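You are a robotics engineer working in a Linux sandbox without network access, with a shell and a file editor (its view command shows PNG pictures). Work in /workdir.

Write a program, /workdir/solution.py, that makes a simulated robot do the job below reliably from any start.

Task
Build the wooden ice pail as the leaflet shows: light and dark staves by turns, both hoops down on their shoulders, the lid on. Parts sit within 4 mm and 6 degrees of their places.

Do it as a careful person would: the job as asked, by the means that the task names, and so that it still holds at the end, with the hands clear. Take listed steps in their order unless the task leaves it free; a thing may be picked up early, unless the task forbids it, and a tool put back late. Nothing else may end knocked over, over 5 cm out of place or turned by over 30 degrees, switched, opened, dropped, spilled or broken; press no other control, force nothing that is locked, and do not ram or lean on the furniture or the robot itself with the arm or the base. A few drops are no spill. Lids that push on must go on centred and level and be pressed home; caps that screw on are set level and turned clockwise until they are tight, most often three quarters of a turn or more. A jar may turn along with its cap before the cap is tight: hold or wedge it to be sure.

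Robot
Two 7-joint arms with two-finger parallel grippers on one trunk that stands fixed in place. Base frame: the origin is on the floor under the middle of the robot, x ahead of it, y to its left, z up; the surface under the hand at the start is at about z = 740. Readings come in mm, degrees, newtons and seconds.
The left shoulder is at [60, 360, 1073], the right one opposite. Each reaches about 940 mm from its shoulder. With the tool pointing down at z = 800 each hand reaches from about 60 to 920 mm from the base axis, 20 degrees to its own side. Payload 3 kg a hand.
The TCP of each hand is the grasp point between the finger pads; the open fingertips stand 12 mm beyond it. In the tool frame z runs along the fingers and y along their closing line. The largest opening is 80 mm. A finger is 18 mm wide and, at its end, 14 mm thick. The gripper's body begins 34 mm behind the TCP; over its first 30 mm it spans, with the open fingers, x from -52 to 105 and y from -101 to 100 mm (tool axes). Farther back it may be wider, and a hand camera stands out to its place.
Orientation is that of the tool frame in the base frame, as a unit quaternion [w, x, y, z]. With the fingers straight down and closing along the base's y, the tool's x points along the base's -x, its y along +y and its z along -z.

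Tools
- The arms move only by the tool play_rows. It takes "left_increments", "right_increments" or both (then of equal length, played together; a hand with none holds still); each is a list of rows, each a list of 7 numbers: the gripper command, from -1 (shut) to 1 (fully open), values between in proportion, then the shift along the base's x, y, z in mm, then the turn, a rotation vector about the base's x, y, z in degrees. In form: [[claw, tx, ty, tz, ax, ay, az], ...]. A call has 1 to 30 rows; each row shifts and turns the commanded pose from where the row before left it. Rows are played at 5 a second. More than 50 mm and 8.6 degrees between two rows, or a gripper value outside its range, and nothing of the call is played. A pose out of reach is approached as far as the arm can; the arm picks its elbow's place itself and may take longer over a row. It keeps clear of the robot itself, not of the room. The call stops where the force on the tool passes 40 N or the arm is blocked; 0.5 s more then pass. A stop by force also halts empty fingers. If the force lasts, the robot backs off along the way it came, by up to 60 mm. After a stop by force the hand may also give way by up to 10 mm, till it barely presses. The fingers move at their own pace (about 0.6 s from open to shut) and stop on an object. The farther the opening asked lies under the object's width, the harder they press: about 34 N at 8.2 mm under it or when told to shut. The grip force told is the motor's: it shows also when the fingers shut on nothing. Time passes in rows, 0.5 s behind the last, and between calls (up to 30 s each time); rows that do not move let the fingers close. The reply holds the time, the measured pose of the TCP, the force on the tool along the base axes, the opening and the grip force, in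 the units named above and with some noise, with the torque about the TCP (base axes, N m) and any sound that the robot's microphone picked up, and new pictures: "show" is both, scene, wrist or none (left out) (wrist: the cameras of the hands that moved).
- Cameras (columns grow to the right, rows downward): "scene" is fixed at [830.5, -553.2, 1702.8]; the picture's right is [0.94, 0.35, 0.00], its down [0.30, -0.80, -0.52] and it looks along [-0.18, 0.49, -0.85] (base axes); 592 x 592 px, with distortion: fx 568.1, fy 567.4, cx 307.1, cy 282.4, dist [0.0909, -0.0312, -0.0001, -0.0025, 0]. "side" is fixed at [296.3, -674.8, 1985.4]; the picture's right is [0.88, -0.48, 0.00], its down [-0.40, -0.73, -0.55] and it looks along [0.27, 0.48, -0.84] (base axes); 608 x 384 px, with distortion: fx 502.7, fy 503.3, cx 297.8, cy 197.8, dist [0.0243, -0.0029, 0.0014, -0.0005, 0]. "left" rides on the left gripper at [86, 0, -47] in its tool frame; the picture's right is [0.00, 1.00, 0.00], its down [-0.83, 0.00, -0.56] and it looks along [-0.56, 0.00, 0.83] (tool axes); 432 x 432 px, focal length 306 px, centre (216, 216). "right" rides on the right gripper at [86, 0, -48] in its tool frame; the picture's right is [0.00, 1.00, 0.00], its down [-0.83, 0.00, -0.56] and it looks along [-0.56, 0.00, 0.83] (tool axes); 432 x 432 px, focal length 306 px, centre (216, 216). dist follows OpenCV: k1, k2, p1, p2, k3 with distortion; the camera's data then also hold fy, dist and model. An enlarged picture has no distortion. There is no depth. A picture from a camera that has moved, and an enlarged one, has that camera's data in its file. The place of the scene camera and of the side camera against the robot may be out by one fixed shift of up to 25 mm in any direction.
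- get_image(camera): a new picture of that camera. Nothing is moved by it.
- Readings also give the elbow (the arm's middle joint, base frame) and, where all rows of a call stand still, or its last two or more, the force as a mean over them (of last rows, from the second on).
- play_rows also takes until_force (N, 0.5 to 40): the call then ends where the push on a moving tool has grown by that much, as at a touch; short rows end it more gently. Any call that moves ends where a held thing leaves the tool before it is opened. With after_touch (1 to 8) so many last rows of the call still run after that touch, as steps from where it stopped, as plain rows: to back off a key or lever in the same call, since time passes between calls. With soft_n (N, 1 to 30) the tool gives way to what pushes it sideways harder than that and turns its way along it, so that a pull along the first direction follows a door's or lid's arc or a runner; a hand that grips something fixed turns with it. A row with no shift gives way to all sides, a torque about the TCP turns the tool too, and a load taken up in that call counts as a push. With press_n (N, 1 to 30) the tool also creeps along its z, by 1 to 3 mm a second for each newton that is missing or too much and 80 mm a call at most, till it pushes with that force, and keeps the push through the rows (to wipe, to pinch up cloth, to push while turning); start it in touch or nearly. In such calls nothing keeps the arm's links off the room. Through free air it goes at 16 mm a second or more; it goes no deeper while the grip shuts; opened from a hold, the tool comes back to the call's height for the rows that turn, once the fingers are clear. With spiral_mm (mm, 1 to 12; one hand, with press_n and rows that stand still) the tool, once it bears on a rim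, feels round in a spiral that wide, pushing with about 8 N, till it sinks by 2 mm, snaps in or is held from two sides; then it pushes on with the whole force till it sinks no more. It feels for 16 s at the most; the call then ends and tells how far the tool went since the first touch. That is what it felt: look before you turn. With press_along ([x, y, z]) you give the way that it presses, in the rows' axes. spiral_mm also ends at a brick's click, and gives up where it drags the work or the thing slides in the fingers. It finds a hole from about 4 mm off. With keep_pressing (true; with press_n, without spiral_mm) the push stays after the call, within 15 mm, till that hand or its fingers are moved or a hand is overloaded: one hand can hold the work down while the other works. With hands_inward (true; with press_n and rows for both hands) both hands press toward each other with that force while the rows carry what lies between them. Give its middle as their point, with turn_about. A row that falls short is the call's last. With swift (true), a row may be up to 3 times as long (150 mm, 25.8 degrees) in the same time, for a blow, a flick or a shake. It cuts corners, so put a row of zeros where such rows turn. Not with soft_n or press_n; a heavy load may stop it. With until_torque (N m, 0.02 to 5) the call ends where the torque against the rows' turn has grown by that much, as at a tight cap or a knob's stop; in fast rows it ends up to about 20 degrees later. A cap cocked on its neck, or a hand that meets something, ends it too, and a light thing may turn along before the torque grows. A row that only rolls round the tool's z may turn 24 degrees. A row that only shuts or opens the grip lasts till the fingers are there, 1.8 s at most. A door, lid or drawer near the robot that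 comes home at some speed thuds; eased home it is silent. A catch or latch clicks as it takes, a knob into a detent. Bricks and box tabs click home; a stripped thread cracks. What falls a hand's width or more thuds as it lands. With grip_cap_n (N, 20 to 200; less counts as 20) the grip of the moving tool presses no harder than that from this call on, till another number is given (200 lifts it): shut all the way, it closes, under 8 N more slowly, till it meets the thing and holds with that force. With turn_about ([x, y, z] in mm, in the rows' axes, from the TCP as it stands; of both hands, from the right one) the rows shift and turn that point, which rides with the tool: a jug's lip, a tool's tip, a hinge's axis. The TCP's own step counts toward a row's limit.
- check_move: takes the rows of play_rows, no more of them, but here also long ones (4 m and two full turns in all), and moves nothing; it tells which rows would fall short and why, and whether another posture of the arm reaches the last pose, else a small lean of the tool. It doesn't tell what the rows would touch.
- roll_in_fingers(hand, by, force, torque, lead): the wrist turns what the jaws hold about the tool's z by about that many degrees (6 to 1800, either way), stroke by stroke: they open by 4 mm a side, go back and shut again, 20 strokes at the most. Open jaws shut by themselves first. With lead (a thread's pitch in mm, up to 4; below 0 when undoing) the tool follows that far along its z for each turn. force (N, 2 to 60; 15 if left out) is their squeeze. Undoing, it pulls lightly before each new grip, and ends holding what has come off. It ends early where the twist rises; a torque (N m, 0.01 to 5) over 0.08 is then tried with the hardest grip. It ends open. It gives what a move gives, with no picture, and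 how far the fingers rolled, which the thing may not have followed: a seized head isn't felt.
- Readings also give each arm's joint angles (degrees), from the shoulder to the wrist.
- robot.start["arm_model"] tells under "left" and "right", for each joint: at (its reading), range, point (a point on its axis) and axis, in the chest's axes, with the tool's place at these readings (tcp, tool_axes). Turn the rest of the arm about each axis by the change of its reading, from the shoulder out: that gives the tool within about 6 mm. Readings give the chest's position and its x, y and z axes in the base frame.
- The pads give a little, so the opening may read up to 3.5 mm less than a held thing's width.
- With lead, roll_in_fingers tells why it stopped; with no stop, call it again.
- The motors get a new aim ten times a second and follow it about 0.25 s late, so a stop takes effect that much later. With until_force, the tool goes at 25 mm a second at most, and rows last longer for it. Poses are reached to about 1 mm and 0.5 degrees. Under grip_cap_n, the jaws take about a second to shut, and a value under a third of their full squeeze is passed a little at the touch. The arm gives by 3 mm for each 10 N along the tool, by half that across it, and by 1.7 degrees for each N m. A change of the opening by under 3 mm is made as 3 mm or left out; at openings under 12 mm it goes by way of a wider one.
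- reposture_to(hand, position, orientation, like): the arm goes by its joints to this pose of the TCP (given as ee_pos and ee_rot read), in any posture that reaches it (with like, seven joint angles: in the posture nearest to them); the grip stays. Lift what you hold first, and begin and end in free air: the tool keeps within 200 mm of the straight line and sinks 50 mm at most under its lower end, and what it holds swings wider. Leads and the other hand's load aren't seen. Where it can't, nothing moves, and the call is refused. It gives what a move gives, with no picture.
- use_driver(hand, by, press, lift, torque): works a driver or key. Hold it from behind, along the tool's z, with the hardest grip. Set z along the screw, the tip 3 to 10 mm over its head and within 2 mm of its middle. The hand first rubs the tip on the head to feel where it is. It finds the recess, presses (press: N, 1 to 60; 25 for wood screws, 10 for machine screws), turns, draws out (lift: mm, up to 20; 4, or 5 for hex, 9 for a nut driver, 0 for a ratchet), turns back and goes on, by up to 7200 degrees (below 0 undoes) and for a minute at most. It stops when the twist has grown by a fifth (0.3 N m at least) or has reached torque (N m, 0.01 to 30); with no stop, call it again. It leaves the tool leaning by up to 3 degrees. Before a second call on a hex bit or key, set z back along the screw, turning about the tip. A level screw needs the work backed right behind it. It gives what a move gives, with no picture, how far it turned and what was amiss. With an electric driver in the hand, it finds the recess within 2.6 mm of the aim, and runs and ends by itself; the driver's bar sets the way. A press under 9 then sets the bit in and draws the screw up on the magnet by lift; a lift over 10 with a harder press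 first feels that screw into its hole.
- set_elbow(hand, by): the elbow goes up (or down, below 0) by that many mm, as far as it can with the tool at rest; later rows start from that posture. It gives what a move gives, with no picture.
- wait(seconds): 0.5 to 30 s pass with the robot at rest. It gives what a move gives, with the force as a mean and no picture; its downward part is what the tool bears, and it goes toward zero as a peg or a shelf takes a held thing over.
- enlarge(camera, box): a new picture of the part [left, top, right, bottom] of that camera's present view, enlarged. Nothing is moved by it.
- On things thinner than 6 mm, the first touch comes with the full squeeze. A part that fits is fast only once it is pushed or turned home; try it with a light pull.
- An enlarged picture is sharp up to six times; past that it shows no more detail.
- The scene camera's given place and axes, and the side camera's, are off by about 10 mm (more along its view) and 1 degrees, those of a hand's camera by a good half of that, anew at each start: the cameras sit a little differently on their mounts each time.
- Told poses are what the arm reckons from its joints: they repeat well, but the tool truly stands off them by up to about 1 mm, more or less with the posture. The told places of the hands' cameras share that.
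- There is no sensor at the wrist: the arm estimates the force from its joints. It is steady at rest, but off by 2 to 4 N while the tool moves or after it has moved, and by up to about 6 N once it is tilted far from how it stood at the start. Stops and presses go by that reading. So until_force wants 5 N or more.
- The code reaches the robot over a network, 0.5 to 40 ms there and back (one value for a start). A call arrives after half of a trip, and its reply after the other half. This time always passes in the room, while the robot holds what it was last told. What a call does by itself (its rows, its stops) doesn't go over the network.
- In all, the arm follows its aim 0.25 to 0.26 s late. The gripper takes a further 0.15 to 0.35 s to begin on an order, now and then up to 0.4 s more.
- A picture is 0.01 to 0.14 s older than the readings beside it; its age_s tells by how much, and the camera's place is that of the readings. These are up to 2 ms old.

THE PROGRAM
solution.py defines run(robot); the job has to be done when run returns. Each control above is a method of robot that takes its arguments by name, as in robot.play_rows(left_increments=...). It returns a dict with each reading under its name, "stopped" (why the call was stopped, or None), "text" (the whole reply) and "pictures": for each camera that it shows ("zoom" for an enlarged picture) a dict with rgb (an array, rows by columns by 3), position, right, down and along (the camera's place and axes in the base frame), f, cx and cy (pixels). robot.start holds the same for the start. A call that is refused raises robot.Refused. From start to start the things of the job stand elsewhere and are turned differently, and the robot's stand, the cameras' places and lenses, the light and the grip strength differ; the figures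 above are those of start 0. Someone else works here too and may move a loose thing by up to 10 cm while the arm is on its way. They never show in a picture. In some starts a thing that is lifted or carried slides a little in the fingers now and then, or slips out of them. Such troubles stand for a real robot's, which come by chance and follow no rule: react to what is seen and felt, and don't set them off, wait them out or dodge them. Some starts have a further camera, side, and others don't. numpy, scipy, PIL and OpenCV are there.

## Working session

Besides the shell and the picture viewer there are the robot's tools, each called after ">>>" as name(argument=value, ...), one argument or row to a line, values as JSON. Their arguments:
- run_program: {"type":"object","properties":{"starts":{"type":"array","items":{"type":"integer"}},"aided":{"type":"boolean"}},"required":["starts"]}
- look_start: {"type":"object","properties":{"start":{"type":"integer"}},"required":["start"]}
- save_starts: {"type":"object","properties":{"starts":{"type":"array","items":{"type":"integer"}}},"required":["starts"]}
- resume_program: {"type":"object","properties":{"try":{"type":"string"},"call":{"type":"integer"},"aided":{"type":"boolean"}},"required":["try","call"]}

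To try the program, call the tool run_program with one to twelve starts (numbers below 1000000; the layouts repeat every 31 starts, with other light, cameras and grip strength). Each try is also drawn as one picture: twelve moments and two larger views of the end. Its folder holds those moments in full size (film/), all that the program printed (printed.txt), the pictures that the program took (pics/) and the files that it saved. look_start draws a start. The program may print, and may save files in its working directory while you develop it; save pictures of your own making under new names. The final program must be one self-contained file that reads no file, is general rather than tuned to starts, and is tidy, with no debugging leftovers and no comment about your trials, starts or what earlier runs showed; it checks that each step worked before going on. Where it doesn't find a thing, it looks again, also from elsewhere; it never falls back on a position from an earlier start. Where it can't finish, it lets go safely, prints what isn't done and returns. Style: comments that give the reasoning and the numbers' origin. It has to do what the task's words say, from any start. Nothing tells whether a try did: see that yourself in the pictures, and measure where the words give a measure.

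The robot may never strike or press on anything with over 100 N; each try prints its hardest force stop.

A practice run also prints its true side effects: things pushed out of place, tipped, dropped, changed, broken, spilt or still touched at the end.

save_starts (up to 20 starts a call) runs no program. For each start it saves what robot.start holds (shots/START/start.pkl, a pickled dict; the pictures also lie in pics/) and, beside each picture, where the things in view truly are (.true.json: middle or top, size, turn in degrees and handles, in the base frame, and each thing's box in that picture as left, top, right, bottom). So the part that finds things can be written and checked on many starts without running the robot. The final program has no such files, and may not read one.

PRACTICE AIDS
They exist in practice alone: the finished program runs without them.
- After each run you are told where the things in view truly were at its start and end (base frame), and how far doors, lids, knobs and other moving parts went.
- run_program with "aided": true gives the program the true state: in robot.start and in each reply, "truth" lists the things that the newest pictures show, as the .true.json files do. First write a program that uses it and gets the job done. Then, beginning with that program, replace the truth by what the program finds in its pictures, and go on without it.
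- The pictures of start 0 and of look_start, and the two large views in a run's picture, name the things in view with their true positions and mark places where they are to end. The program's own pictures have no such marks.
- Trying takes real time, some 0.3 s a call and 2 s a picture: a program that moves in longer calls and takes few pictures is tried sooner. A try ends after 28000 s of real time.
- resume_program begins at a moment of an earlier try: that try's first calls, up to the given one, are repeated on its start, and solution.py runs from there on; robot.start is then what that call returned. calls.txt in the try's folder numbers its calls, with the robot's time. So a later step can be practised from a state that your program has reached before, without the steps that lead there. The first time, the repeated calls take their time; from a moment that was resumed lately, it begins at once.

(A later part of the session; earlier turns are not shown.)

>>> run_program(
  starts=[65,50,62,68,69,70,71,72],
)

```text
start 65: the program ran to its end; ended at 880 s after 555 calls; force stops 0; side effects: none; picture: runs/032_start65/film.png
truly, at the start (base frame, mm): pail foot middle [765.0, 1.0, 764.0], turned -92.0 degrees; light stave middle [623.0, 112.0, 804.0], turned -92.0 degrees; dark stave middle [616.0, -98.0, 804.0], turned -92.0 degrees; light stave middle [626.0, 194.0, 804.0], turned -92.0 degrees; dark stave middle [612.0, -181.0, 804.0], turned -92.0 degrees; light stave middle [629.0, 277.0, 804.0], turned -92.0 degrees; dark stave middle [609.0, -264.0, 804.0], turned -92.0 degrees; light stave middle [632.0, 360.0, 804.0], turned -92.0 degrees; dark stave middle [606.0, -347.0, 804.0], turned -92.0 degrees; black hoop middle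 [766.0, 353.0, 757.0], turned -44.0 degrees; brass hoop middle [759.0, -310.0, 755.0], turned -16.0 degrees; steel liner middle [821.0, 159.0, 801.0], turned -92.0 degrees; drain plate middle [707.0, -162.0, 793.0], turned -92.0 degrees; pail lid middle [831.0, -159.0, 770.0], turned -92.0 degrees; grey work board middle [735.0, 2.0, 750.0], turned -92.0 degrees; door lever middle [389.0, 622.0, 1021.0], turned to -0.0 degrees (shut 0.0, open 40.0)
truly, at the end (base frame, mm): pail foot middle [728.0, -5.0, 764.0], turned -73.0 degrees; light stave middle [672.0, -21.0, 814.0], turned -73.0 degrees; dark stave middle [677.0, 23.0, 814.0], turned -118.0 degrees; light stave middle [711.0, 51.0, 814.0], turned -163.0 degrees; dark stave middle [700.0, -56.0, 814.0], turned -28.0 degrees; light stave middle [744.0, -61.0, 814.0], turned 17.0 degrees; dark stave middle [779.0, -33.0, 814.0], turned 61.0 degrees; light stave middle [784.0, 12.0, 814.0], turned 106.0 degrees; dark stave middle [756.0, 47.0, 814.0], turned 152.0 degrees; black hoop middle [728.0, -5.0, 811.0], turned 17.0 degrees; brass hoop middle [728.0, -5.0, 851.0], turned 17.0 degrees; steel liner middle [729.0, -5.0, 831.0], turned -101.0 degrees; drain plate middle [728.0, -5.0, 827.0], turned -78.0 degrees; pail lid middle [729.0, -5.0, 897.0], turned -105.0 degrees; door lever middle [389.0, 622.0, 1021.0], turned to -0.0 degrees (shut 0.0, open 40.0)
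truly, parts that move: door lever turns from 0 (shut) to 40 (open) degrees: -0 at the start, -0 to -0 on the way, -0 at the end
Setback: the left arm was stopped on its way: stopped in row 5 (left hand): the held thing left the tool; the commanded pose is now the measured one.
The pail is built.
calls 555 pics 120 robot time 878.1 real 1164 cpu 142 elbows 433.1 -413.0

start 50: the program ran to its end; ended at 882 s after 579 calls; force stops 0; side effects: none; picture: runs/032_start50/film.png
truly, at the start (base frame, mm): pail foot middle [760.0, -48.0, 764.0], turned -92.0 degrees; light stave middle [617.0, 62.0, 804.0], turned -92.0 degrees; dark stave middle [611.0, -148.0, 804.0], turned -92.0 degrees; light stave middle [620.0, 145.0, 804.0], turned -92.0 degrees; dark stave middle [609.0, -231.0, 804.0], turned -92.0 degrees; light stave middle [622.0, 227.0, 804.0], turned -92.0 degrees; dark stave middle [606.0, -314.0, 804.0], turned -92.0 degrees; light stave middle [625.0, 310.0, 804.0], turned -92.0 degrees; dark stave middle [604.0, -397.0, 804.0], turned -92.0 degrees; black hoop middle [763.0, 282.0, 757.0], turned -178.0 degrees; brass hoop middle [763.0, -378.0, 755.0], turned -171.0 degrees; steel liner middle [746.0, 137.0, 801.0], turned 172.0 degrees; drain plate middle [694.0, -220.0, 793.0], turned -57.0 degrees; pail lid middle [827.0, -208.0, 770.0], turned -92.0 degrees; grey work board middle [730.0, -47.0, 750.0], turned -92.0 degrees; door lever middle [389.0, 622.0, 1021.0], turned to -0.0 degrees (shut 0.0, open 40.0)
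truly, at the end (base frame, mm): pail foot middle [711.0, -43.0, 764.0], turned -78.0 degrees; light stave middle [654.0, -55.0, 814.0], turned -78.0 degrees; dark stave middle [663.0, -11.0, 814.0], turned -123.0 degrees; light stave middle [699.0, 14.0, 814.0], turned -167.0 degrees; dark stave middle [680.0, -92.0, 814.0], turned -33.0 degrees; light stave middle [724.0, -100.0, 814.0], turned 12.0 degrees; dark stave middle [743.0, 7.0, 814.0], turned 148.0 degrees; light stave middle [768.0, -31.0, 814.0], turned 103.0 degrees; dark stave middle [761.0, -75.0, 814.0], turned 58.0 degrees; black hoop middle [712.0, -43.0, 811.0], turned -168.0 degrees; brass hoop middle [712.0, -43.0, 851.0], turned -168.0 degrees; steel liner middle [711.0, -43.0, 831.0], turned 164.0 degrees; drain plate middle [713.0, -43.0, 827.0], turned -47.0 degrees; pail lid middle [712.0, -43.0, 897.0], turned -80.0 degrees; door lever middle [389.0, 622.0, 1021.0], turned to -0.0 degrees (shut 0.0, open 40.0)
truly, parts that move: door lever turns from 0 (shut) to 40 (open) degrees: -0 at the start, -0 to -0 on the way, -0 at the end
The pail is built.
calls 579 pics 124 robot time 879.5 real 1180 cpu 108 elbows 401.9 -433.9

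start 62: the program ran to its end; ended at 899 s after 558 calls; force stops 0; side effects: none; picture: runs/032_start62/film.png
truly, at the start (base frame, mm): pail foot middle [770.0, -28.0, 764.0], turned -90.0 degrees; light stave middle [625.0, 77.0, 804.0], turned -90.0 degrees; dark stave middle [624.0, -133.0, 804.0], turned -90.0 degrees; light stave middle [625.0, 160.0, 804.0], turned -90.0 degrees; dark stave middle [624.0, -216.0, 804.0], turned -90.0 degrees; light stave middle [625.0, 243.0, 804.0], turned -90.0 degrees; dark stave middle [624.0, -299.0, 804.0], turned -90.0 degrees; light stave middle [625.0, 326.0, 804.0], turned -90.0 degrees; dark stave middle [624.0, -382.0, 804.0], turned -90.0 degrees; black hoop middle [794.0, 369.0, 757.0], turned 37.0 degrees; brass hoop middle [754.0, -393.0, 755.0], turned 165.0 degrees; steel liner middle [779.0, 141.0, 801.0], turned 82.0 degrees; drain plate middle [718.0, -193.0, 793.0], turned -90.0 degrees; pail lid middle [836.0, -210.0, 770.0], turned -177.0 degrees; grey work board middle [740.0, -28.0, 750.0], turned -90.0 degrees; door lever middle [389.0, 622.0, 1021.0], turned to -0.0 degrees (shut 0.0, open 40.0)
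truly, at the end (base frame, mm): pail foot middle [722.0, -28.0, 764.0], turned -76.0 degrees; light stave middle [666.0, -42.0, 814.0], turned -76.0 degrees; dark stave middle [673.0, 2.0, 814.0], turned -121.0 degrees; light stave middle [708.0, 28.0, 814.0], turned -166.0 degrees; dark stave middle [692.0, -78.0, 814.0], turned -31.0 degrees; light stave middle [736.0, -85.0, 814.0], turned 13.0 degrees; dark stave middle [772.0, -59.0, 814.0], turned 59.0 degrees; light stave middle [779.0, -14.0, 814.0], turned 104.0 degrees; dark stave middle [752.0, 22.0, 814.0], turned 149.0 degrees; black hoop middle [723.0, -29.0, 811.0], turned 13.0 degrees; brass hoop middle [723.0, -29.0, 851.0], turned -167.0 degrees; steel liner middle [723.0, -29.0, 831.0], turned 95.0 degrees; drain plate middle [724.0, -29.0, 827.0], turned -102.0 degrees; pail lid middle [723.0, -29.0, 897.0], turned -162.0 degrees
truly, parts that move: door lever turns from 0 (shut) to 40 (open) degrees: -0 at the start, -0 to -0 on the way, -0 at the end
Setback: the left arm was stopped on its way: stopped in row 9 (left hand): the held thing left the tool; the commanded pose is now the measured one.
The pail is built.
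calls 558 pics 120 robot time 896.9 real 1227 cpu 185 elbows 423.1 -424.2

start 68: the program ran to its end; ended at 811 s after 518 calls; force stops 0; side effects: none; picture: runs/032_start68/film.png
truly, at the start (base frame, mm): pail foot middle [808.0, -78.0, 764.0], turned -90.0 degrees; light stave middle [663.0, 27.0, 804.0], turned -90.0 degrees; dark stave middle [662.0, -183.0, 804.0], turned -90.0 degrees; light stave middle [663.0, 110.0, 804.0], turned -90.0 degrees; dark stave middle [662.0, -266.0, 804.0], turned -90.0 degrees; light stave middle [663.0, 193.0, 804.0], turned -90.0 degrees; dark stave middle [662.0, -349.0, 804.0], turned -90.0 degrees; light stave middle [663.0, 276.0, 804.0], turned -90.0 degrees; dark stave middle [661.0, -432.0, 804.0], turned -90.0 degrees; black hoop middle [842.0, 318.0, 757.0], turned -141.0 degrees; brass hoop middle [818.0, -412.0, 755.0], turned 137.0 degrees; steel liner middle [858.0, 82.0, 801.0], turned -90.0 degrees; drain plate middle [755.0, -243.0, 793.0], turned -90.0 degrees; pail lid middle [879.0, -236.0, 770.0], turned -90.0 degrees; grey work board middle [778.0, -78.0, 750.0], turned -90.0 degrees
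truly, at the end (base frame, mm): pail foot middle [702.0, -67.0, 764.0], turned -81.0 degrees; light stave middle [644.0, -76.0, 814.0], turned -81.0 degrees; dark stave middle [655.0, -33.0, 814.0], turned -126.0 degrees; light stave middle [693.0, -9.0, 814.0], turned -171.0 degrees; dark stave middle [667.0, -114.0, 814.0], turned -36.0 degrees; light stave middle [711.0, -125.0, 814.0], turned 9.0 degrees; dark stave middle [736.0, -20.0, 814.0], turned 144.0 degrees; light stave middle [760.0, -58.0, 814.0], turned 100.0 degrees; dark stave middle [749.0, -101.0, 814.0], turned 54.0 degrees; black hoop middle [702.0, -67.0, 811.0], turned 99.0 degrees; brass hoop middle [702.0, -67.0, 851.0], turned -81.0 degrees; steel liner middle [701.0, -67.0, 831.0], turned -74.0 degrees; drain plate middle [702.0, -66.0, 827.0], turned -77.0 degrees; pail lid middle [702.0, -66.0, 897.0], turned -80.0 degrees
truly, parts that move: door turns from 0 (shut) to 100 (open) degrees: 0 at the start, 0 to 0 on the way, 0 at the end
The pail is built.
calls 518 pics 112 robot time 809.3 real 1059 cpu 105 elbows 406.1 -483.0

start 69: the program ran to its end; ended at 907 s after 589 calls; force stops 0; side effects: none; picture: runs/032_start69/film.png
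truly, at the start (base frame, mm): pail foot middle [762.0, -73.0, 764.0], turned -89.0 degrees; light stave middle [614.0, 28.0, 804.0], turned -89.0 degrees; dark stave middle [619.0, -182.0, 804.0], turned -89.0 degrees; light stave middle [612.0, 111.0, 804.0], turned -89.0 degrees; dark stave middle [621.0, -265.0, 804.0], turned -89.0 degrees; light stave middle [611.0, 194.0, 804.0], turned -89.0 degrees; dark stave middle [623.0, -347.0, 804.0], turned -89.0 degrees; light stave middle [609.0, 277.0, 804.0], turned -89.0 degrees; dark stave middle [624.0, -430.0, 804.0], turned -89.0 degrees; black hoop middle [755.0, 301.0, 757.0], turned -114.0 degrees; brass hoop middle [756.0, -449.0, 755.0], turned 11.0 degrees; steel liner middle [790.0, 103.0, 801.0], turned -98.0 degrees; drain plate middle [714.0, -239.0, 793.0], turned -89.0 degrees; pail lid middle [837.0, -230.0, 770.0], turned -89.0 degrees; grey work board middle [732.0, -74.0, 750.0], turned -89.0 degrees; door lever middle [389.0, 572.0, 1021.0], turned to -0.0 degrees (shut 0.0, open 40.0)
truly, at the end (base frame, mm): pail foot middle [690.0, -76.0, 764.0], turned -80.0 degrees; light stave middle [632.0, -86.0, 814.0], turned -80.0 degrees; dark stave middle [642.0, -43.0, 814.0], turned -125.0 degrees; light stave middle [679.0, -19.0, 814.0], turned -170.0 degrees; dark stave middle [656.0, -124.0, 814.0], turned -35.0 degrees; light stave middle [701.0, -134.0, 814.0], turned 10.0 degrees; dark stave middle [723.0, -28.0, 814.0], turned 145.0 degrees; light stave middle [747.0, -66.0, 814.0], turned 100.0 degrees; dark stave middle [738.0, -109.0, 814.0], turned 55.0 degrees; black hoop middle [689.0, -77.0, 811.0], turned 100.0 degrees; brass hoop middle [690.0, -77.0, 851.0], turned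 -80.0 degrees; steel liner middle [689.0, -77.0, 831.0], turned -76.0 degrees; drain plate middle [690.0, -76.0, 827.0], turned -91.0 degrees; pail lid middle [690.0, -77.0, 897.0], turned -80.0 degrees; door lever middle [389.0, 572.0, 1021.0], turned to -0.0 degrees (shut 0.0, open 40.0)
truly, parts that move: door lever turns from 0 (shut) to 40 (open) degrees: -0 at the start, -0 to -0 on the way, -0 at the end
The pail is built.
calls 589 pics 125 robot time 904.7 real 1179 cpu 114 elbows 374.8 -485.9

start 70: the program ran to its end; ended at 2495 s after 1531 calls; force stops 0; side effects: none; picture: runs/032_start70/film.png
truly, at the start (base frame, mm): pail foot middle [770.0, -28.0, 764.0], turned -90.0 degrees; light stave middle [625.0, 77.0, 804.0], turned -90.0 degrees; dark stave middle [624.0, -133.0, 804.0], turned -90.0 degrees; light stave middle [625.0, 160.0, 804.0], turned -90.0 degrees; dark stave middle [624.0, -216.0, 804.0], turned -90.0 degrees; light stave middle [625.0, 243.0, 804.0], turned -90.0 degrees; dark stave middle [624.0, -299.0, 804.0], turned -90.0 degrees; light stave middle [625.0, 326.0, 804.0], turned -90.0 degrees; dark stave middle [624.0, -382.0, 804.0], turned -90.0 degrees; black hoop middle [756.0, 322.0, 757.0], turned -130.0 degrees; brass hoop middle [811.0, -395.0, 755.0], turned -6.0 degrees; steel liner middle [857.0, 136.0, 801.0], turned -2.0 degrees; drain plate middle [718.0, -193.0, 793.0], turned -90.0 degrees; pail lid middle [842.0, -186.0, 770.0], turned -90.0 degrees; grey work board middle [740.0, -28.0, 750.0], turned -90.0 degrees
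truly, at the end (base frame, mm): pail foot middle [722.0, -27.0, 764.0], turned -76.0 degrees; light stave middle [666.0, -41.0, 814.0], turned -77.0 degrees; dark stave middle [678.0, -266.0, 804.0], turned -30.0 degrees; light stave middle [709.0, 30.0, 814.0], turned -167.0 degrees; dark stave middle [699.0, -330.0, 804.0], turned -120.0 degrees; light stave middle [779.0, -13.0, 814.0], turned 105.0 degrees; dark stave middle [625.0, -299.0, 804.0], turned -90.0 degrees; light stave middle [738.0, -84.0, 814.0], turned 15.0 degrees; dark stave middle [624.0, -382.0, 804.0], turned -90.0 degrees; black hoop middle [756.0, 322.0, 757.0], turned -130.0 degrees; brass hoop middle [811.0, -395.0, 755.0], turned -6.0 degrees; steel liner middle [857.0, 136.0, 801.0], turned -2.0 degrees; drain plate middle [718.0, -193.0, 793.0], turned -90.0 degrees; pail lid middle [842.0, -186.0, 770.0], turned -90.0 degrees; door lever middle [389.0, 622.0, 1021.0], turned to -0.0 degrees (shut 0.0, open 40.0)
truly, parts that move: door lever turns from 0 (shut) to 40 (open) degrees: -0 at the start, -0 to -0 on the way, -0 at the end
Setback: the dark stave does not go in.
Setback: the dark stave does not go in.
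Setback: the dark stave does not go in.
Setback: the dark stave does not go in.
Setback: the dark stave does not go in.
Setback: the dark stave does not go in.
Setback: the dark stave does not go in.
Setback: the dark stave does not go in.
Setback: the dark stave does not go in.
Setback: the dark stave does not go in.
Setback: the dark stave does not go in.
Setback: the dark stave does not go in.
Setback: the dark stave does not go in.
Setback: the dark stave does not go in.
Not finished: the dark stave does not go in.  Not on the pail: dark stave, dark stave, dark stave, dark stave, black hoop, brass hoop, liner, drain plate, lid
calls 1531 pics 305 robot time 2494.8 real 3245 cpu 470 elbows 392.0 -421.0

start 71: the program ran to its end; ended at 940 s after 584 calls; force stops 0; side effects: none; picture: runs/032_start71/film.png
truly, at the start (base frame, mm): pail foot middle [767.0, 19.0, 764.0], turned -91.0 degrees; light stave middle [624.0, 127.0, 804.0], turned -91.0 degrees; dark stave middle [619.0, -83.0, 804.0], turned -91.0 degrees; light stave middle [626.0, 210.0, 804.0], turned -91.0 degrees; dark stave middle [617.0, -166.0, 804.0], turned -91.0 degrees; light stave middle [628.0, 293.0, 804.0], turned -91.0 degrees; dark stave middle [615.0, -249.0, 804.0], turned -91.0 degrees; light stave middle [630.0, 376.0, 804.0], turned -91.0 degrees; dark stave middle [613.0, -332.0, 804.0], turned -91.0 degrees; black hoop middle [816.0, 356.0, 757.0], turned 165.0 degrees; brass hoop middle [752.0, -302.0, 755.0], turned -102.0 degrees; steel liner middle [821.0, 177.0, 801.0], turned -91.0 degrees; drain plate middle [711.0, -145.0, 793.0], turned -91.0 degrees; pail lid middle [835.0, -141.0, 770.0], turned -91.0 degrees; door lever middle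 [389.0, 672.0, 1021.0], turned to -0.0 degrees (shut 0.0, open 40.0); grey work board middle [737.0, 19.0, 750.0], turned -91.0 degrees
truly, at the end (base frame, mm): pail foot middle [733.0, 6.0, 764.0], turned -67.0 degrees; light stave middle [679.0, -17.0, 814.0], turned -67.0 degrees; dark stave middle [679.0, 27.0, 814.0], turned -112.0 degrees; light stave middle [710.0, 59.0, 814.0], turned -157.0 degrees; dark stave middle [711.0, -49.0, 814.0], turned -22.0 degrees; light stave middle [787.0, 28.0, 814.0], turned 113.0 degrees; dark stave middle [787.0, -16.0, 814.0], turned 68.0 degrees; light stave middle [756.0, -48.0, 814.0], turned 23.0 degrees; dark stave middle [755.0, 59.0, 814.0], turned 158.0 degrees; black hoop middle [734.0, 6.0, 811.0], turned -157.0 degrees; brass hoop middle [733.0, 6.0, 851.0], turned -157.0 degrees; steel liner middle [733.0, 6.0, 831.0], turned -96.0 degrees; drain plate middle [733.0, 6.0, 827.0], turned -96.0 degrees; pail lid middle [733.0, 6.0, 897.0], turned -102.0 degrees; door lever middle [389.0, 672.0, 1021.0], turned to -0.0 degrees (shut 0.0, open 40.0)
truly, parts that move: door lever turns from 0 (shut) to 40 (open) degrees: -0 at the start, -0 to -0 on the way, -0 at the end
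Setback: the left arm was stopped on its way: stopped in row 2 (left hand): the held thing left the tool; the commanded pose is now the measured one.
The pail is built.
calls 584 pics 128 robot time 937.8 real 1537 cpu 514 elbows 407.0 -411.9

start 72: the program ran to its end; ended at 1602 s after 812 calls; force stops 0; side effects: none; picture: runs/032_start72/film.png
truly, at the start (base frame, mm): pail foot middle [778.0, -8.0, 764.0], turned -40.0 degrees; light stave middle [625.0, 77.0, 804.0], turned -90.0 degrees; dark stave middle [625.0, -133.0, 804.0], turned -90.0 degrees; light stave middle [625.0, 160.0, 804.0], turned -90.0 degrees; dark stave middle [625.0, -216.0, 804.0], turned -90.0 degrees; light stave middle [625.0, 243.0, 804.0], turned -90.0 degrees; dark stave middle [625.0, -299.0, 804.0], turned -90.0 degrees; light stave middle [625.0, 326.0, 804.0], turned -90.0 degrees; dark stave middle [625.0, -382.0, 804.0], turned -90.0 degrees; black hoop middle [773.0, 357.0, 757.0], turned -107.0 degrees; brass hoop middle [754.0, -400.0, 755.0], turned -56.0 degrees; steel liner middle [749.0, 174.0, 801.0], turned 33.0 degrees; drain plate middle [715.0, -209.0, 793.0], turned -98.0 degrees; pail lid middle [842.0, -186.0, 770.0], turned -90.0 degrees; grey work board middle [740.0, -28.0, 750.0], turned -90.0 degrees
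truly, at the end (base frame, mm): pail foot middle [735.0, -19.0, 764.0], turned -30.0 degrees; light stave middle [678.0, -35.0, 814.0], turned -75.0 degrees; dark stave middle [684.0, 9.0, 814.0], turned -120.0 degrees; light stave middle [719.0, 37.0, 814.0], turned -164.0 degrees; dark stave middle [706.0, -70.0, 814.0], turned -30.0 degrees; light stave middle [791.0, -5.0, 814.0], turned 106.0 degrees; dark stave middle [786.0, -48.0, 814.0], turned 61.0 degrees; light stave middle [750.0, -76.0, 814.0], turned 15.0 degrees; dark stave middle [764.0, 31.0, 814.0], turned 151.0 degrees; black hoop middle [734.0, -20.0, 811.0], turned 106.0 degrees; brass hoop middle [735.0, -20.0, 851.0], turned -74.0 degrees; steel liner middle [734.0, -19.0, 831.0], turned 31.0 degrees; drain plate middle [735.0, -21.0, 827.0], turned -92.0 degrees; pail lid middle [842.0, -186.0, 770.0], turned -90.0 degrees; door lever middle [389.0, 622.0, 1021.0], turned to -0.0 degrees (shut 0.0, open 40.0)
truly, parts that move: door lever turns from 0 (shut) to 40 (open) degrees: -0 at the start, -0 to -0 on the way, -0 at the end
Setback: the lid is not where it was.
Setback: no way to move the lid.
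Setback: no way to move the lid.
Setback: no way to move the lid.
Setback: no way to move the lid.
Setback: no way to move the lid.
Setback: no way to move the lid.
Setback: no way to move the lid.
Setback: no way to move the lid.
Setback: no way to move the lid.
Setback: no way to move the lid.
Setback: no way to move the lid.
Setback: no way to move the lid.
Setback: no way to move the lid.
Not finished: no way to move the lid.  Not on the pail: lid
calls 812 pics 196 robot time 1601.5 real 2664 cpu 1206 elbows 396.0 -437.2
```

```bash
cd /workdir; grep -n "plan dark" runs/032_start70/log.txt | head -2; awk '/plan dark/{p=1} p' runs/032_start70/log.txt | grep -v "PARTS" | head -24 | cut -c1-250; echo; grep "inspect\|calib" runs/032_start70/log.txt | cut -c1-250; grep "lower False" runs/032_start70/log.txt | cut -c1-150
```

```text
79:[ 208 t 329.5]  plan dark stave right dislike 0 slot 135 [678.47  -1.36] yaw 89>60 tilt 0>-0 stretch 523 625 []
97:[ 272 t 429.3]   plan dark stave right dislike 0 slot 135 [ 775.92 -281.79] yaw 59>60 tilt 1>-0 stretch 637 634 []
[ 208 t 329.5]  plan dark stave right dislike 0 slot 135 [678.47  -1.36] yaw 89>60 tilt 0>-0 stretch 523 625 []
[ 212 t 337.2]    look dark stave True [ 632.1  -132.93  749.24    0.37   -0.05 -179.89] [0.83, 0.83]
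[ 216 t 342.6]    look dark stave True [ 631.99 -133.14  749.65   -0.43   -0.06  179.96] [0.79, 0.75]
[ 218 t 345.9]   took dark stave w 7.4 f 42.9 inhand [-2.   -1.25  1.67  0.19 -0.28  0.12] [] F [1.4, -1.5, -0.7]
[ 224 t 353.2]    meas True off [  4.63   1.94 135.24   0.37   1.24   0.44] inhand [-0.16 -0.05 -0.56  1.38 -0.04 -0.19] foot [723.12 -28.15 749.56  14.73] [0.72, 0.81, 0.75, 0.75] F [0.5, -0.7, -2.0]
[ 228 t 361.2]    meas False off [ 4.5   0.87 25.1  -0.09  0.21 -0.04] inhand [-0.16 -0.05 -0.56  1.38 -0.04 -0.19] foot [723.18 -27.76 749.59  14.72] [0.77] F [0.2, -1.4, -1.7]
[ 233 t 369.4]    STOP  row 8 (right hand): the force on the tool changed by as much as  [2.4, -0.3, -0.4] [673.4, -1.2, 862.5] w 7.4 []
[ 233 t 369.4]   lower False off [-0.1   1.91  2.54 -0.08  0.14 -0.04] F [2.4, -0.3, -0.4] [0.34, 0.45, -0.18]
[ 240 t 378.8]    meas True off [  6.18  -1.97 123.34   0.08  -0.16  -0.06] inhand [-0.06 -0.04 -0.51  1.41 -0.22 -0.2 ] foot [723.42 -28.13 749.57  14.72] [0.72, 0.79, 0.74, 0.73, 0.73] F [0.8, -0.9, -2.6]
[ 244 t 386.9]    meas False off [ 6.21 -1.2  23.1   0.04 -0.16 -0.02] inhand [-0.06 -0.04 -0.51  1.41 -0.22 -0.2 ] foot [723.   -27.99 749.61  14.69] [0.77] F [1.6, -0.8, -1.1]
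[ 249 t 394.4]    STOP  row 6 (right hand): the force on the tool changed by as much as  [0.9, -2.0, -0.7] [674.1, -1.0, 862.3] w 7.4 []
[ 249 t 394.4]   lower False off [ 0.06  1.41  2.23 -0.   -0.25  0.01] F [0.9, -2.0, -0.7] [0.42, 0.22, -0.19]
[ 256 t 403.8]    meas True off [  6.78  -1.75 123.37  -0.13  -0.14  -0.03] inhand [ 0.28 -0.06 -0.54  1.43 -0.42 -0.17] foot [723.07 -28.07 749.54  14.65] [0.72, 0.76, 0.71, 0.71, 0.71] F [1.5, -0.9, -1.6]
[ 260 t 411.7]    meas False off [ 5.96 -1.57 23.32 -0.15 -0.14 -0.01] inhand [ 0.28 -0.06 -0.54  1.43 -0.42 -0.17] foot [722.92 -27.69 749.31  14.66] [0.77] F [2.5, 0.2, -1.7]
[ 265 t 419.3]    STOP  row 7 (right hand): the force on the tool changed by as much as  [-0.3, -0.8, 0.1] [674.3, -0.2, 862.6] w 7.4 []
[ 265 t 419.3]   lower False off [-0.45  1.59  2.88  0.24  0.06  0.01] F [-0.3, -0.8, 0.1] [0.28, 0.21, 0.02]
[ 269 t 427.6]   SETBACK in add the dark stave does not go in []
[ 270 t 428.4]  put back
[ 272 t 429.3]   plan dark stave right dislike 0 slot 135 [ 775.92 -281.79] yaw 59>60 tilt 1>-0 stretch 637 634 []
[ 276 t 434.0]    check held True [-2.69 -0.11  0.66  1.41 -0.16 -0.19] [0.7, 0.7] w 7.4
[ 279 t 441.4]    STOP  row 11 (right hand): the force on the tool changed by as much as [1.4, -1.6, -1.1] [771.2, -282.6, 852.2] w 7.4 []
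[ 284 t 449.8]   set down
[ 285 t 450.6] hands free
[ 303 t 474.4] board [740.43 -28.5  748.24   0.01   0.16  -0.04]

[  41 t  64.7]  calib True [array([-1.14, -2.62, -3.79, -0.06, -0.38,  0.56]), array([  2.86,   0.01, -16.57,   0.24,   0.3 ,   0.07])] [770.24 -28.2  748.92  -0.06  -0.06   0.22] [0.87, 0.78, 0.78, 0.84, 0.84, 0.81, 0.8, 0.84]
[  77 t 133.2]   inspect light stave [ 0.  0.  0. -0.  0.  0.] foot [771.27 -27.42 748.64   0.23] []
[ 105 t 173.4]   inspect light stave [ 0. -0.  0. -0.  0. -0.] foot [723.35 -27.37 748.68  14.56] []
[ 139 t 222.6]   inspect light stave [-0. -0.  0. -0. -0. -0.] foot [723.47 -27.57 748.52  14.69] []
[ 173 t 277.4]   inspect light stave [ 0.  0.  0. -0. -0.  0.] foot [723.43 -27.65 748.85  14.77] []
[ 207 t 329.5]   inspect light stave [ 0.  0.  0.  0. -0. -0.] foot [723.41 -27.55 748.75  14.78] []
[ 233 t 369.4]   lower False off [-0.1   1.91  2.54 -0.08  0.14 -0.04] F [2.4, -0.3, -0.4] [0.34, 0.45, -0.18]
[ 249 t 394.4]   lower False off [ 0.06  1.41  2.23 -0.   -0.25  0.01] F [0.9, -2.0, -0.7] [0.42, 0.22, -0.19]
[ 265 t 419.3]   lower False off [-0.45  1.59  2.88  0.24  0.06  0.01] F [-0.3, -0.8, 0.1] [0.28, 0.21, 0.02]
[ 329 t 525.6]   lower False off [-0.12  2.15  2.76  0.02 -0.12  0.07] F [1.4, -0.2, -2.1] [0.14, 0.22, -0.34]
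[ 345 t 550.4]   lower False off [-0.27  1.33  2.61  0.01 -0.06  0.06] F [0.1, -1.8, 0.1] [0.26, 0.21, -0.29]
[ 361 t 575.3]   lower False off [-0.27  1.28  2.84  0.02 -0.07  0.07] F [-0.1, -1.0, -0.6] [0.23, 0.22, -0.27]
[ 425 t 680.1]   lower False off [-0.02  2.05  2.58  0.06 -0.    0.13] F [1.6, -0.1, -0.5] [0.34, 0.45, -0.45]
[ 441 t 705.2]   lower False off [ 0.32  1.05  2.45 -0.13 -0.11 -0.32] F [1.0, -4.1, -2.0] [0.37, 0.27, -0.17]
[ 457 t 730.0]   lower False off [ 0.31  1.29  2.75 -0.07 -0.18  0.21] F [1.6, -2.1, -1.1] [0.36, 0.23, 0.0]
[ 521 t 833.7]   lower False off [-0.05  1.63  2.97 -0.04 -0.11  0.05] F [0.1, -2.0, -2.9] [0.45, 0.09, -0.27]
[ 537 t 858.7]   lower False off [ 0.23  1.2   2.8  -0.   -0.1   0.13] F [-0.2, -1.7, -2.0] [0.56, 0.19, -0.17]
[ 553 t 883.1]   lower False off [-0.19  0.88  2.55  0.02 -0.1   0.07] F [0.4, -0.7, -1.8] [-0.01, 0.13, -0.2]
[ 617 t 986.1]   lower False off [0.16 2.49 2.19 0.12 0.03 0.11] F [-0.3, -2.7, -1.2] [0.5, 0.15, -0.36]
[ 632 t1008.7]   lower False off [-0.    1.83 17.84  0.   -0.19 -0.02] F [-1.2, -1.1, -3.2] [0.33, 0.2, -0.43]
[ 647 t1030.8]   lower False off [ 0.14  1.23 18.05 -0.01 -0.19  0.08] F [-0.6, -2.1, -1.4] [0.21, 0.34, -0.42]
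[ 711 t1135.0]   lower False off [ 0.67  0.56  3.26 -0.   -0.15 -0.09] F [1.9, -2.6, 0.0] [0.45, 0.37, -0.3]
[ 727 t1159.2]   lower False off [-0.66  0.31  3.05 -0.17  0.28 -0.01] F [1.2, -2.8, -1.1] [0.41, 0.27, -0.19]
[ 743 t1183.6]   lower False off [ 0.48  0.54  3.19 -0.14 -0.2   0.02] F [0.2, -1.5, -0.6] [0.53, 0.2, -0.17]
[ 807 t1288.5]   lower False off [ 0.69 -1.25  2.82 -0.01 -0.18 -0.25] F [0.8, -1.4, -2.5] [0.44, 0.33, -0.29]
[ 823 t1313.1]   lower False off [ 0.58 -1.19  2.47 -0.04 -0.12  0.12] F [0.9, -1.5, -2.0] [0.12, 0.37, -0.47]
[ 839 t1337.8]   lower False off [ 0.06 -0.56  2.55  0.02  0.04 -0.22] F [1.5, -2.1, -1.6] [0.37, 0.39, -0.15]
[ 903 t1443.9]   lower False off [-0.1   0.84  2.76 -0.21 -0.03  0.17] F [0.5, -1.4, -0.4] [0.28, 0.31, -0.23]
[ 919 t1468.8]   lower False off [ 0.53  1.41  2.93  0.09 -0.14 -0.03] F [0.1, -0.8, 0.3] [0.31, 0.28, -0.26]
[ 935 t1493.5]   lower False off [-0.3   0.76  2.76 -0.28  0.05 -0.03] F [0.9, -2.1, -1.3] [0.4, 0.27, -0.39]
[ 999 t1597.5]   lower False off [-0.04 -2.52  2.33 -0.19 -0.03 -0.04] F [2.1, 0.1, -0.4] [0.11, 0.49, -0.38]
[1015 t1622.3]   lower False off [ 0.21 -0.91  1.92  0.19 -0.15 -0.1 ] F [0.1, -1.0, -0.7] [0.29, 0.4, -0.33]
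[1031 t1647.0]   lower False off [ 0.13 -0.9   2.29  0.07  0.08  0.3 ] F [-0.9, -1.5, -2.1] [0.25, 0.17, -0.25]
[1095 t1752.4]   lower False off [ 0.27  1.83  2.82 -0.09 -0.06  0.17] F [1.2, -1.7, -1.9] [0.31, 0.41, -0.42]
[1111 t1777.4]   lower False off [ 0.23  0.53  2.7  -0.22 -0.16 -0.07] F [1.1, -0.5, -2.4] [0.15, 0.39, -0.29]
[1127 t1802.2]   lower False off [ 0.54  1.26  2.91  0.11 -0.22 -0.07] F [-0.1, -0.9, -1.7] [0.21, 0.43, -0.22]
[1191 t1904.6]   lower False off [ 0.43 -1.66  2.5   0.11 -0.17 -0.04] F [0.0, -1.0, -1.4] [0.26, 0.31, -0.16]
[1207 t1929.3]   lower False off [ 0.52 -0.6   3.07  0.02 -0.13 -0.06] F [-0.4, -2.2, -0.8] [0.27, 0.32, -0.25]
[1223 t1953.9]   lower False off [ 0.14 -1.4   2.75 -0.03 -0.02  0.19] F [1.0, -1.5, -0.8] [0.2, 0.37, -0.37]
[1287 t2060.5]   lower False off [ 0.63  0.86  2.88 -0.16 -0.17 -0.16] F [-0.1, 1.2, -1.1] [0.03, 0.36, -0.16]
[1303 t2084.8]   lower False off [-0.15  0.54  3.39  0.06  0.11 -0.16] F [-0.4, -2.9, -2.2] [0.48, 0.16, -0.34]
[1319 t2109.3]   lower False off [-0.12  0.48  2.94 -0.24 -0.02  0.34] F [-0.5, -2.7, -2.2] [0.45, 0.35, -0.32]
[1383 t2238.5]   lower False off [ 0.1   1.17  3.41  0.04  0.   -0.06] F [0.2, -2.2, -0.7] [0.23, 0.4, -0.33]
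[1399 t2262.7]   lower False off [-0.02  0.28  2.81 -0.48 -0.01 -0.05] F [-0.1, -2.6, 0.7] [0.48, 0.16, -0.08]
[1415 t2287.4]   lower False off [ 0.4   1.4   3.19  0.26 -0.15  0.07] F [0.6, -0.8, -2.2] [0.23, 0.14, -0.45]
[1479 t2414.4]   lower False off [ 0.52 -1.46  2.5  -0.25 -0.29 -0.22] F [-0.1, -0.1, -1.1] [0.04, 0.24, -0.32]
[1495 t2438.9]   lower False off [ 0.16 -0.32  2.61  0.05  0.05  0.4 ] F [-1.4, -1.7, 0.3] [0.53, -0.08, -0.34]
[1511 t2463.4]   lower False off [ 0.09 -1.13  2.91 -0.24  0.21 -0.13] F [0.9, -3.0, -2.2] [0.44, 0.47, -0.43]
```

```bash
cd /workdir; grep -n "lid" runs/032_start72/log.txt | head -30 | cut -c1-250
```

```text
6:[  41 t  64.1]  find lid True [ 841.03 -185.84  749.49   -0.17   -2.19    1.34] [0.59, 0.31, 0.29, 0.27]
12:[  56 t  93.2]  find lid True [ 841.76 -185.79  747.33   -1.03   -0.4     3.39] [0.62, 0.32, 0.27, 0.25]
18:[  70 t 123.3]  find lid True [ 841.03 -185.25  747.89    0.14   -1.12   -9.69] [0.68, 0.33, 0.28, 0.27]
33:[  70 t 123.3] lid [ 841.03 -185.25  747.89    0.14   -1.12   -9.69]
189:[ 538 t 855.3] === add lid
190:[ 539 t 855.3]  plan lid right dislike 4 slot -30 [733.73 -19.55] yaw 10>6 tilt 11>10 stretch 681 636 []
191:[ 543 t 865.3]    look lid True [ 841.25 -186.78  749.56    0.01   -0.01   -9.69] [0.8, 0.8, 0.8]
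192:[ 547 t 872.4]    look lid False [ 841.2  -186.83  749.7     0.03    0.1    -9.69] [0.62, 0.41]
193:[ 547 t 872.4]    SETBACK in take the lid is not where it was []
196:[ 570 t 906.9]  again lid found [ 837.39 -187.29  755.14] lean 178 xz 0.04 [0.64, 0.64, 0.64, 0.46, 0.45, 0.45]
208:[ 570 t 906.9] lid [ 838.2  -187.17  776.67   -4.2  -177.8     0.57]
212:[ 570 t 906.9] === add lid
213:[ 570 t 906.9]   ASIDE lid [ 837.39 -187.29  755.14] lean 178
214:[ 570 t 906.9]    plan none lid
215:[ 570 t 906.9]    plan none lid
216:[ 570 t 906.9]    plan none lid
217:[ 570 t 906.9]    plan none lid
218:[ 570 t 906.9]    SETBACK in set_aside no way to move the lid []
232:[ 590 t 962.2] lid [ 838.34 -186.86  776.16   -4.2  -177.75    0.57]
236:[ 590 t 962.2] === add lid
237:[ 590 t 962.2]   ASIDE lid [ 837.51 -186.98  754.62] lean 178
238:[ 590 t 962.2]    plan none lid
239:[ 590 t 962.2]    plan none lid
240:[ 590 t 962.2]    plan none lid
241:[ 590 t 962.2]    plan none lid
242:[ 590 t 962.2]    SETBACK in set_aside no way to move the lid [0.64]
256:[ 610 t1017.4] lid [ 838.45 -187.07  775.76   -4.2  -177.03   -0.13]
260:[ 610 t1017.4] === add lid
261:[ 610 t1017.4]   ASIDE lid [ 837.35 -187.01  754.24] lean 177
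262:[ 610 t1017.4]    plan none lid
```

>>> save_starts(
  starts=[70,72],
)

```text
shots/70: start.pkl, pics/000_scene.true.json, pics/000_right.true.json, pics/000_left.true.json, pics/000_side.true.json
shots/72: start.pkl, pics/000_scene.true.json, pics/000_right.true.json, pics/000_left.true.json, pics/000_side.true.json
```

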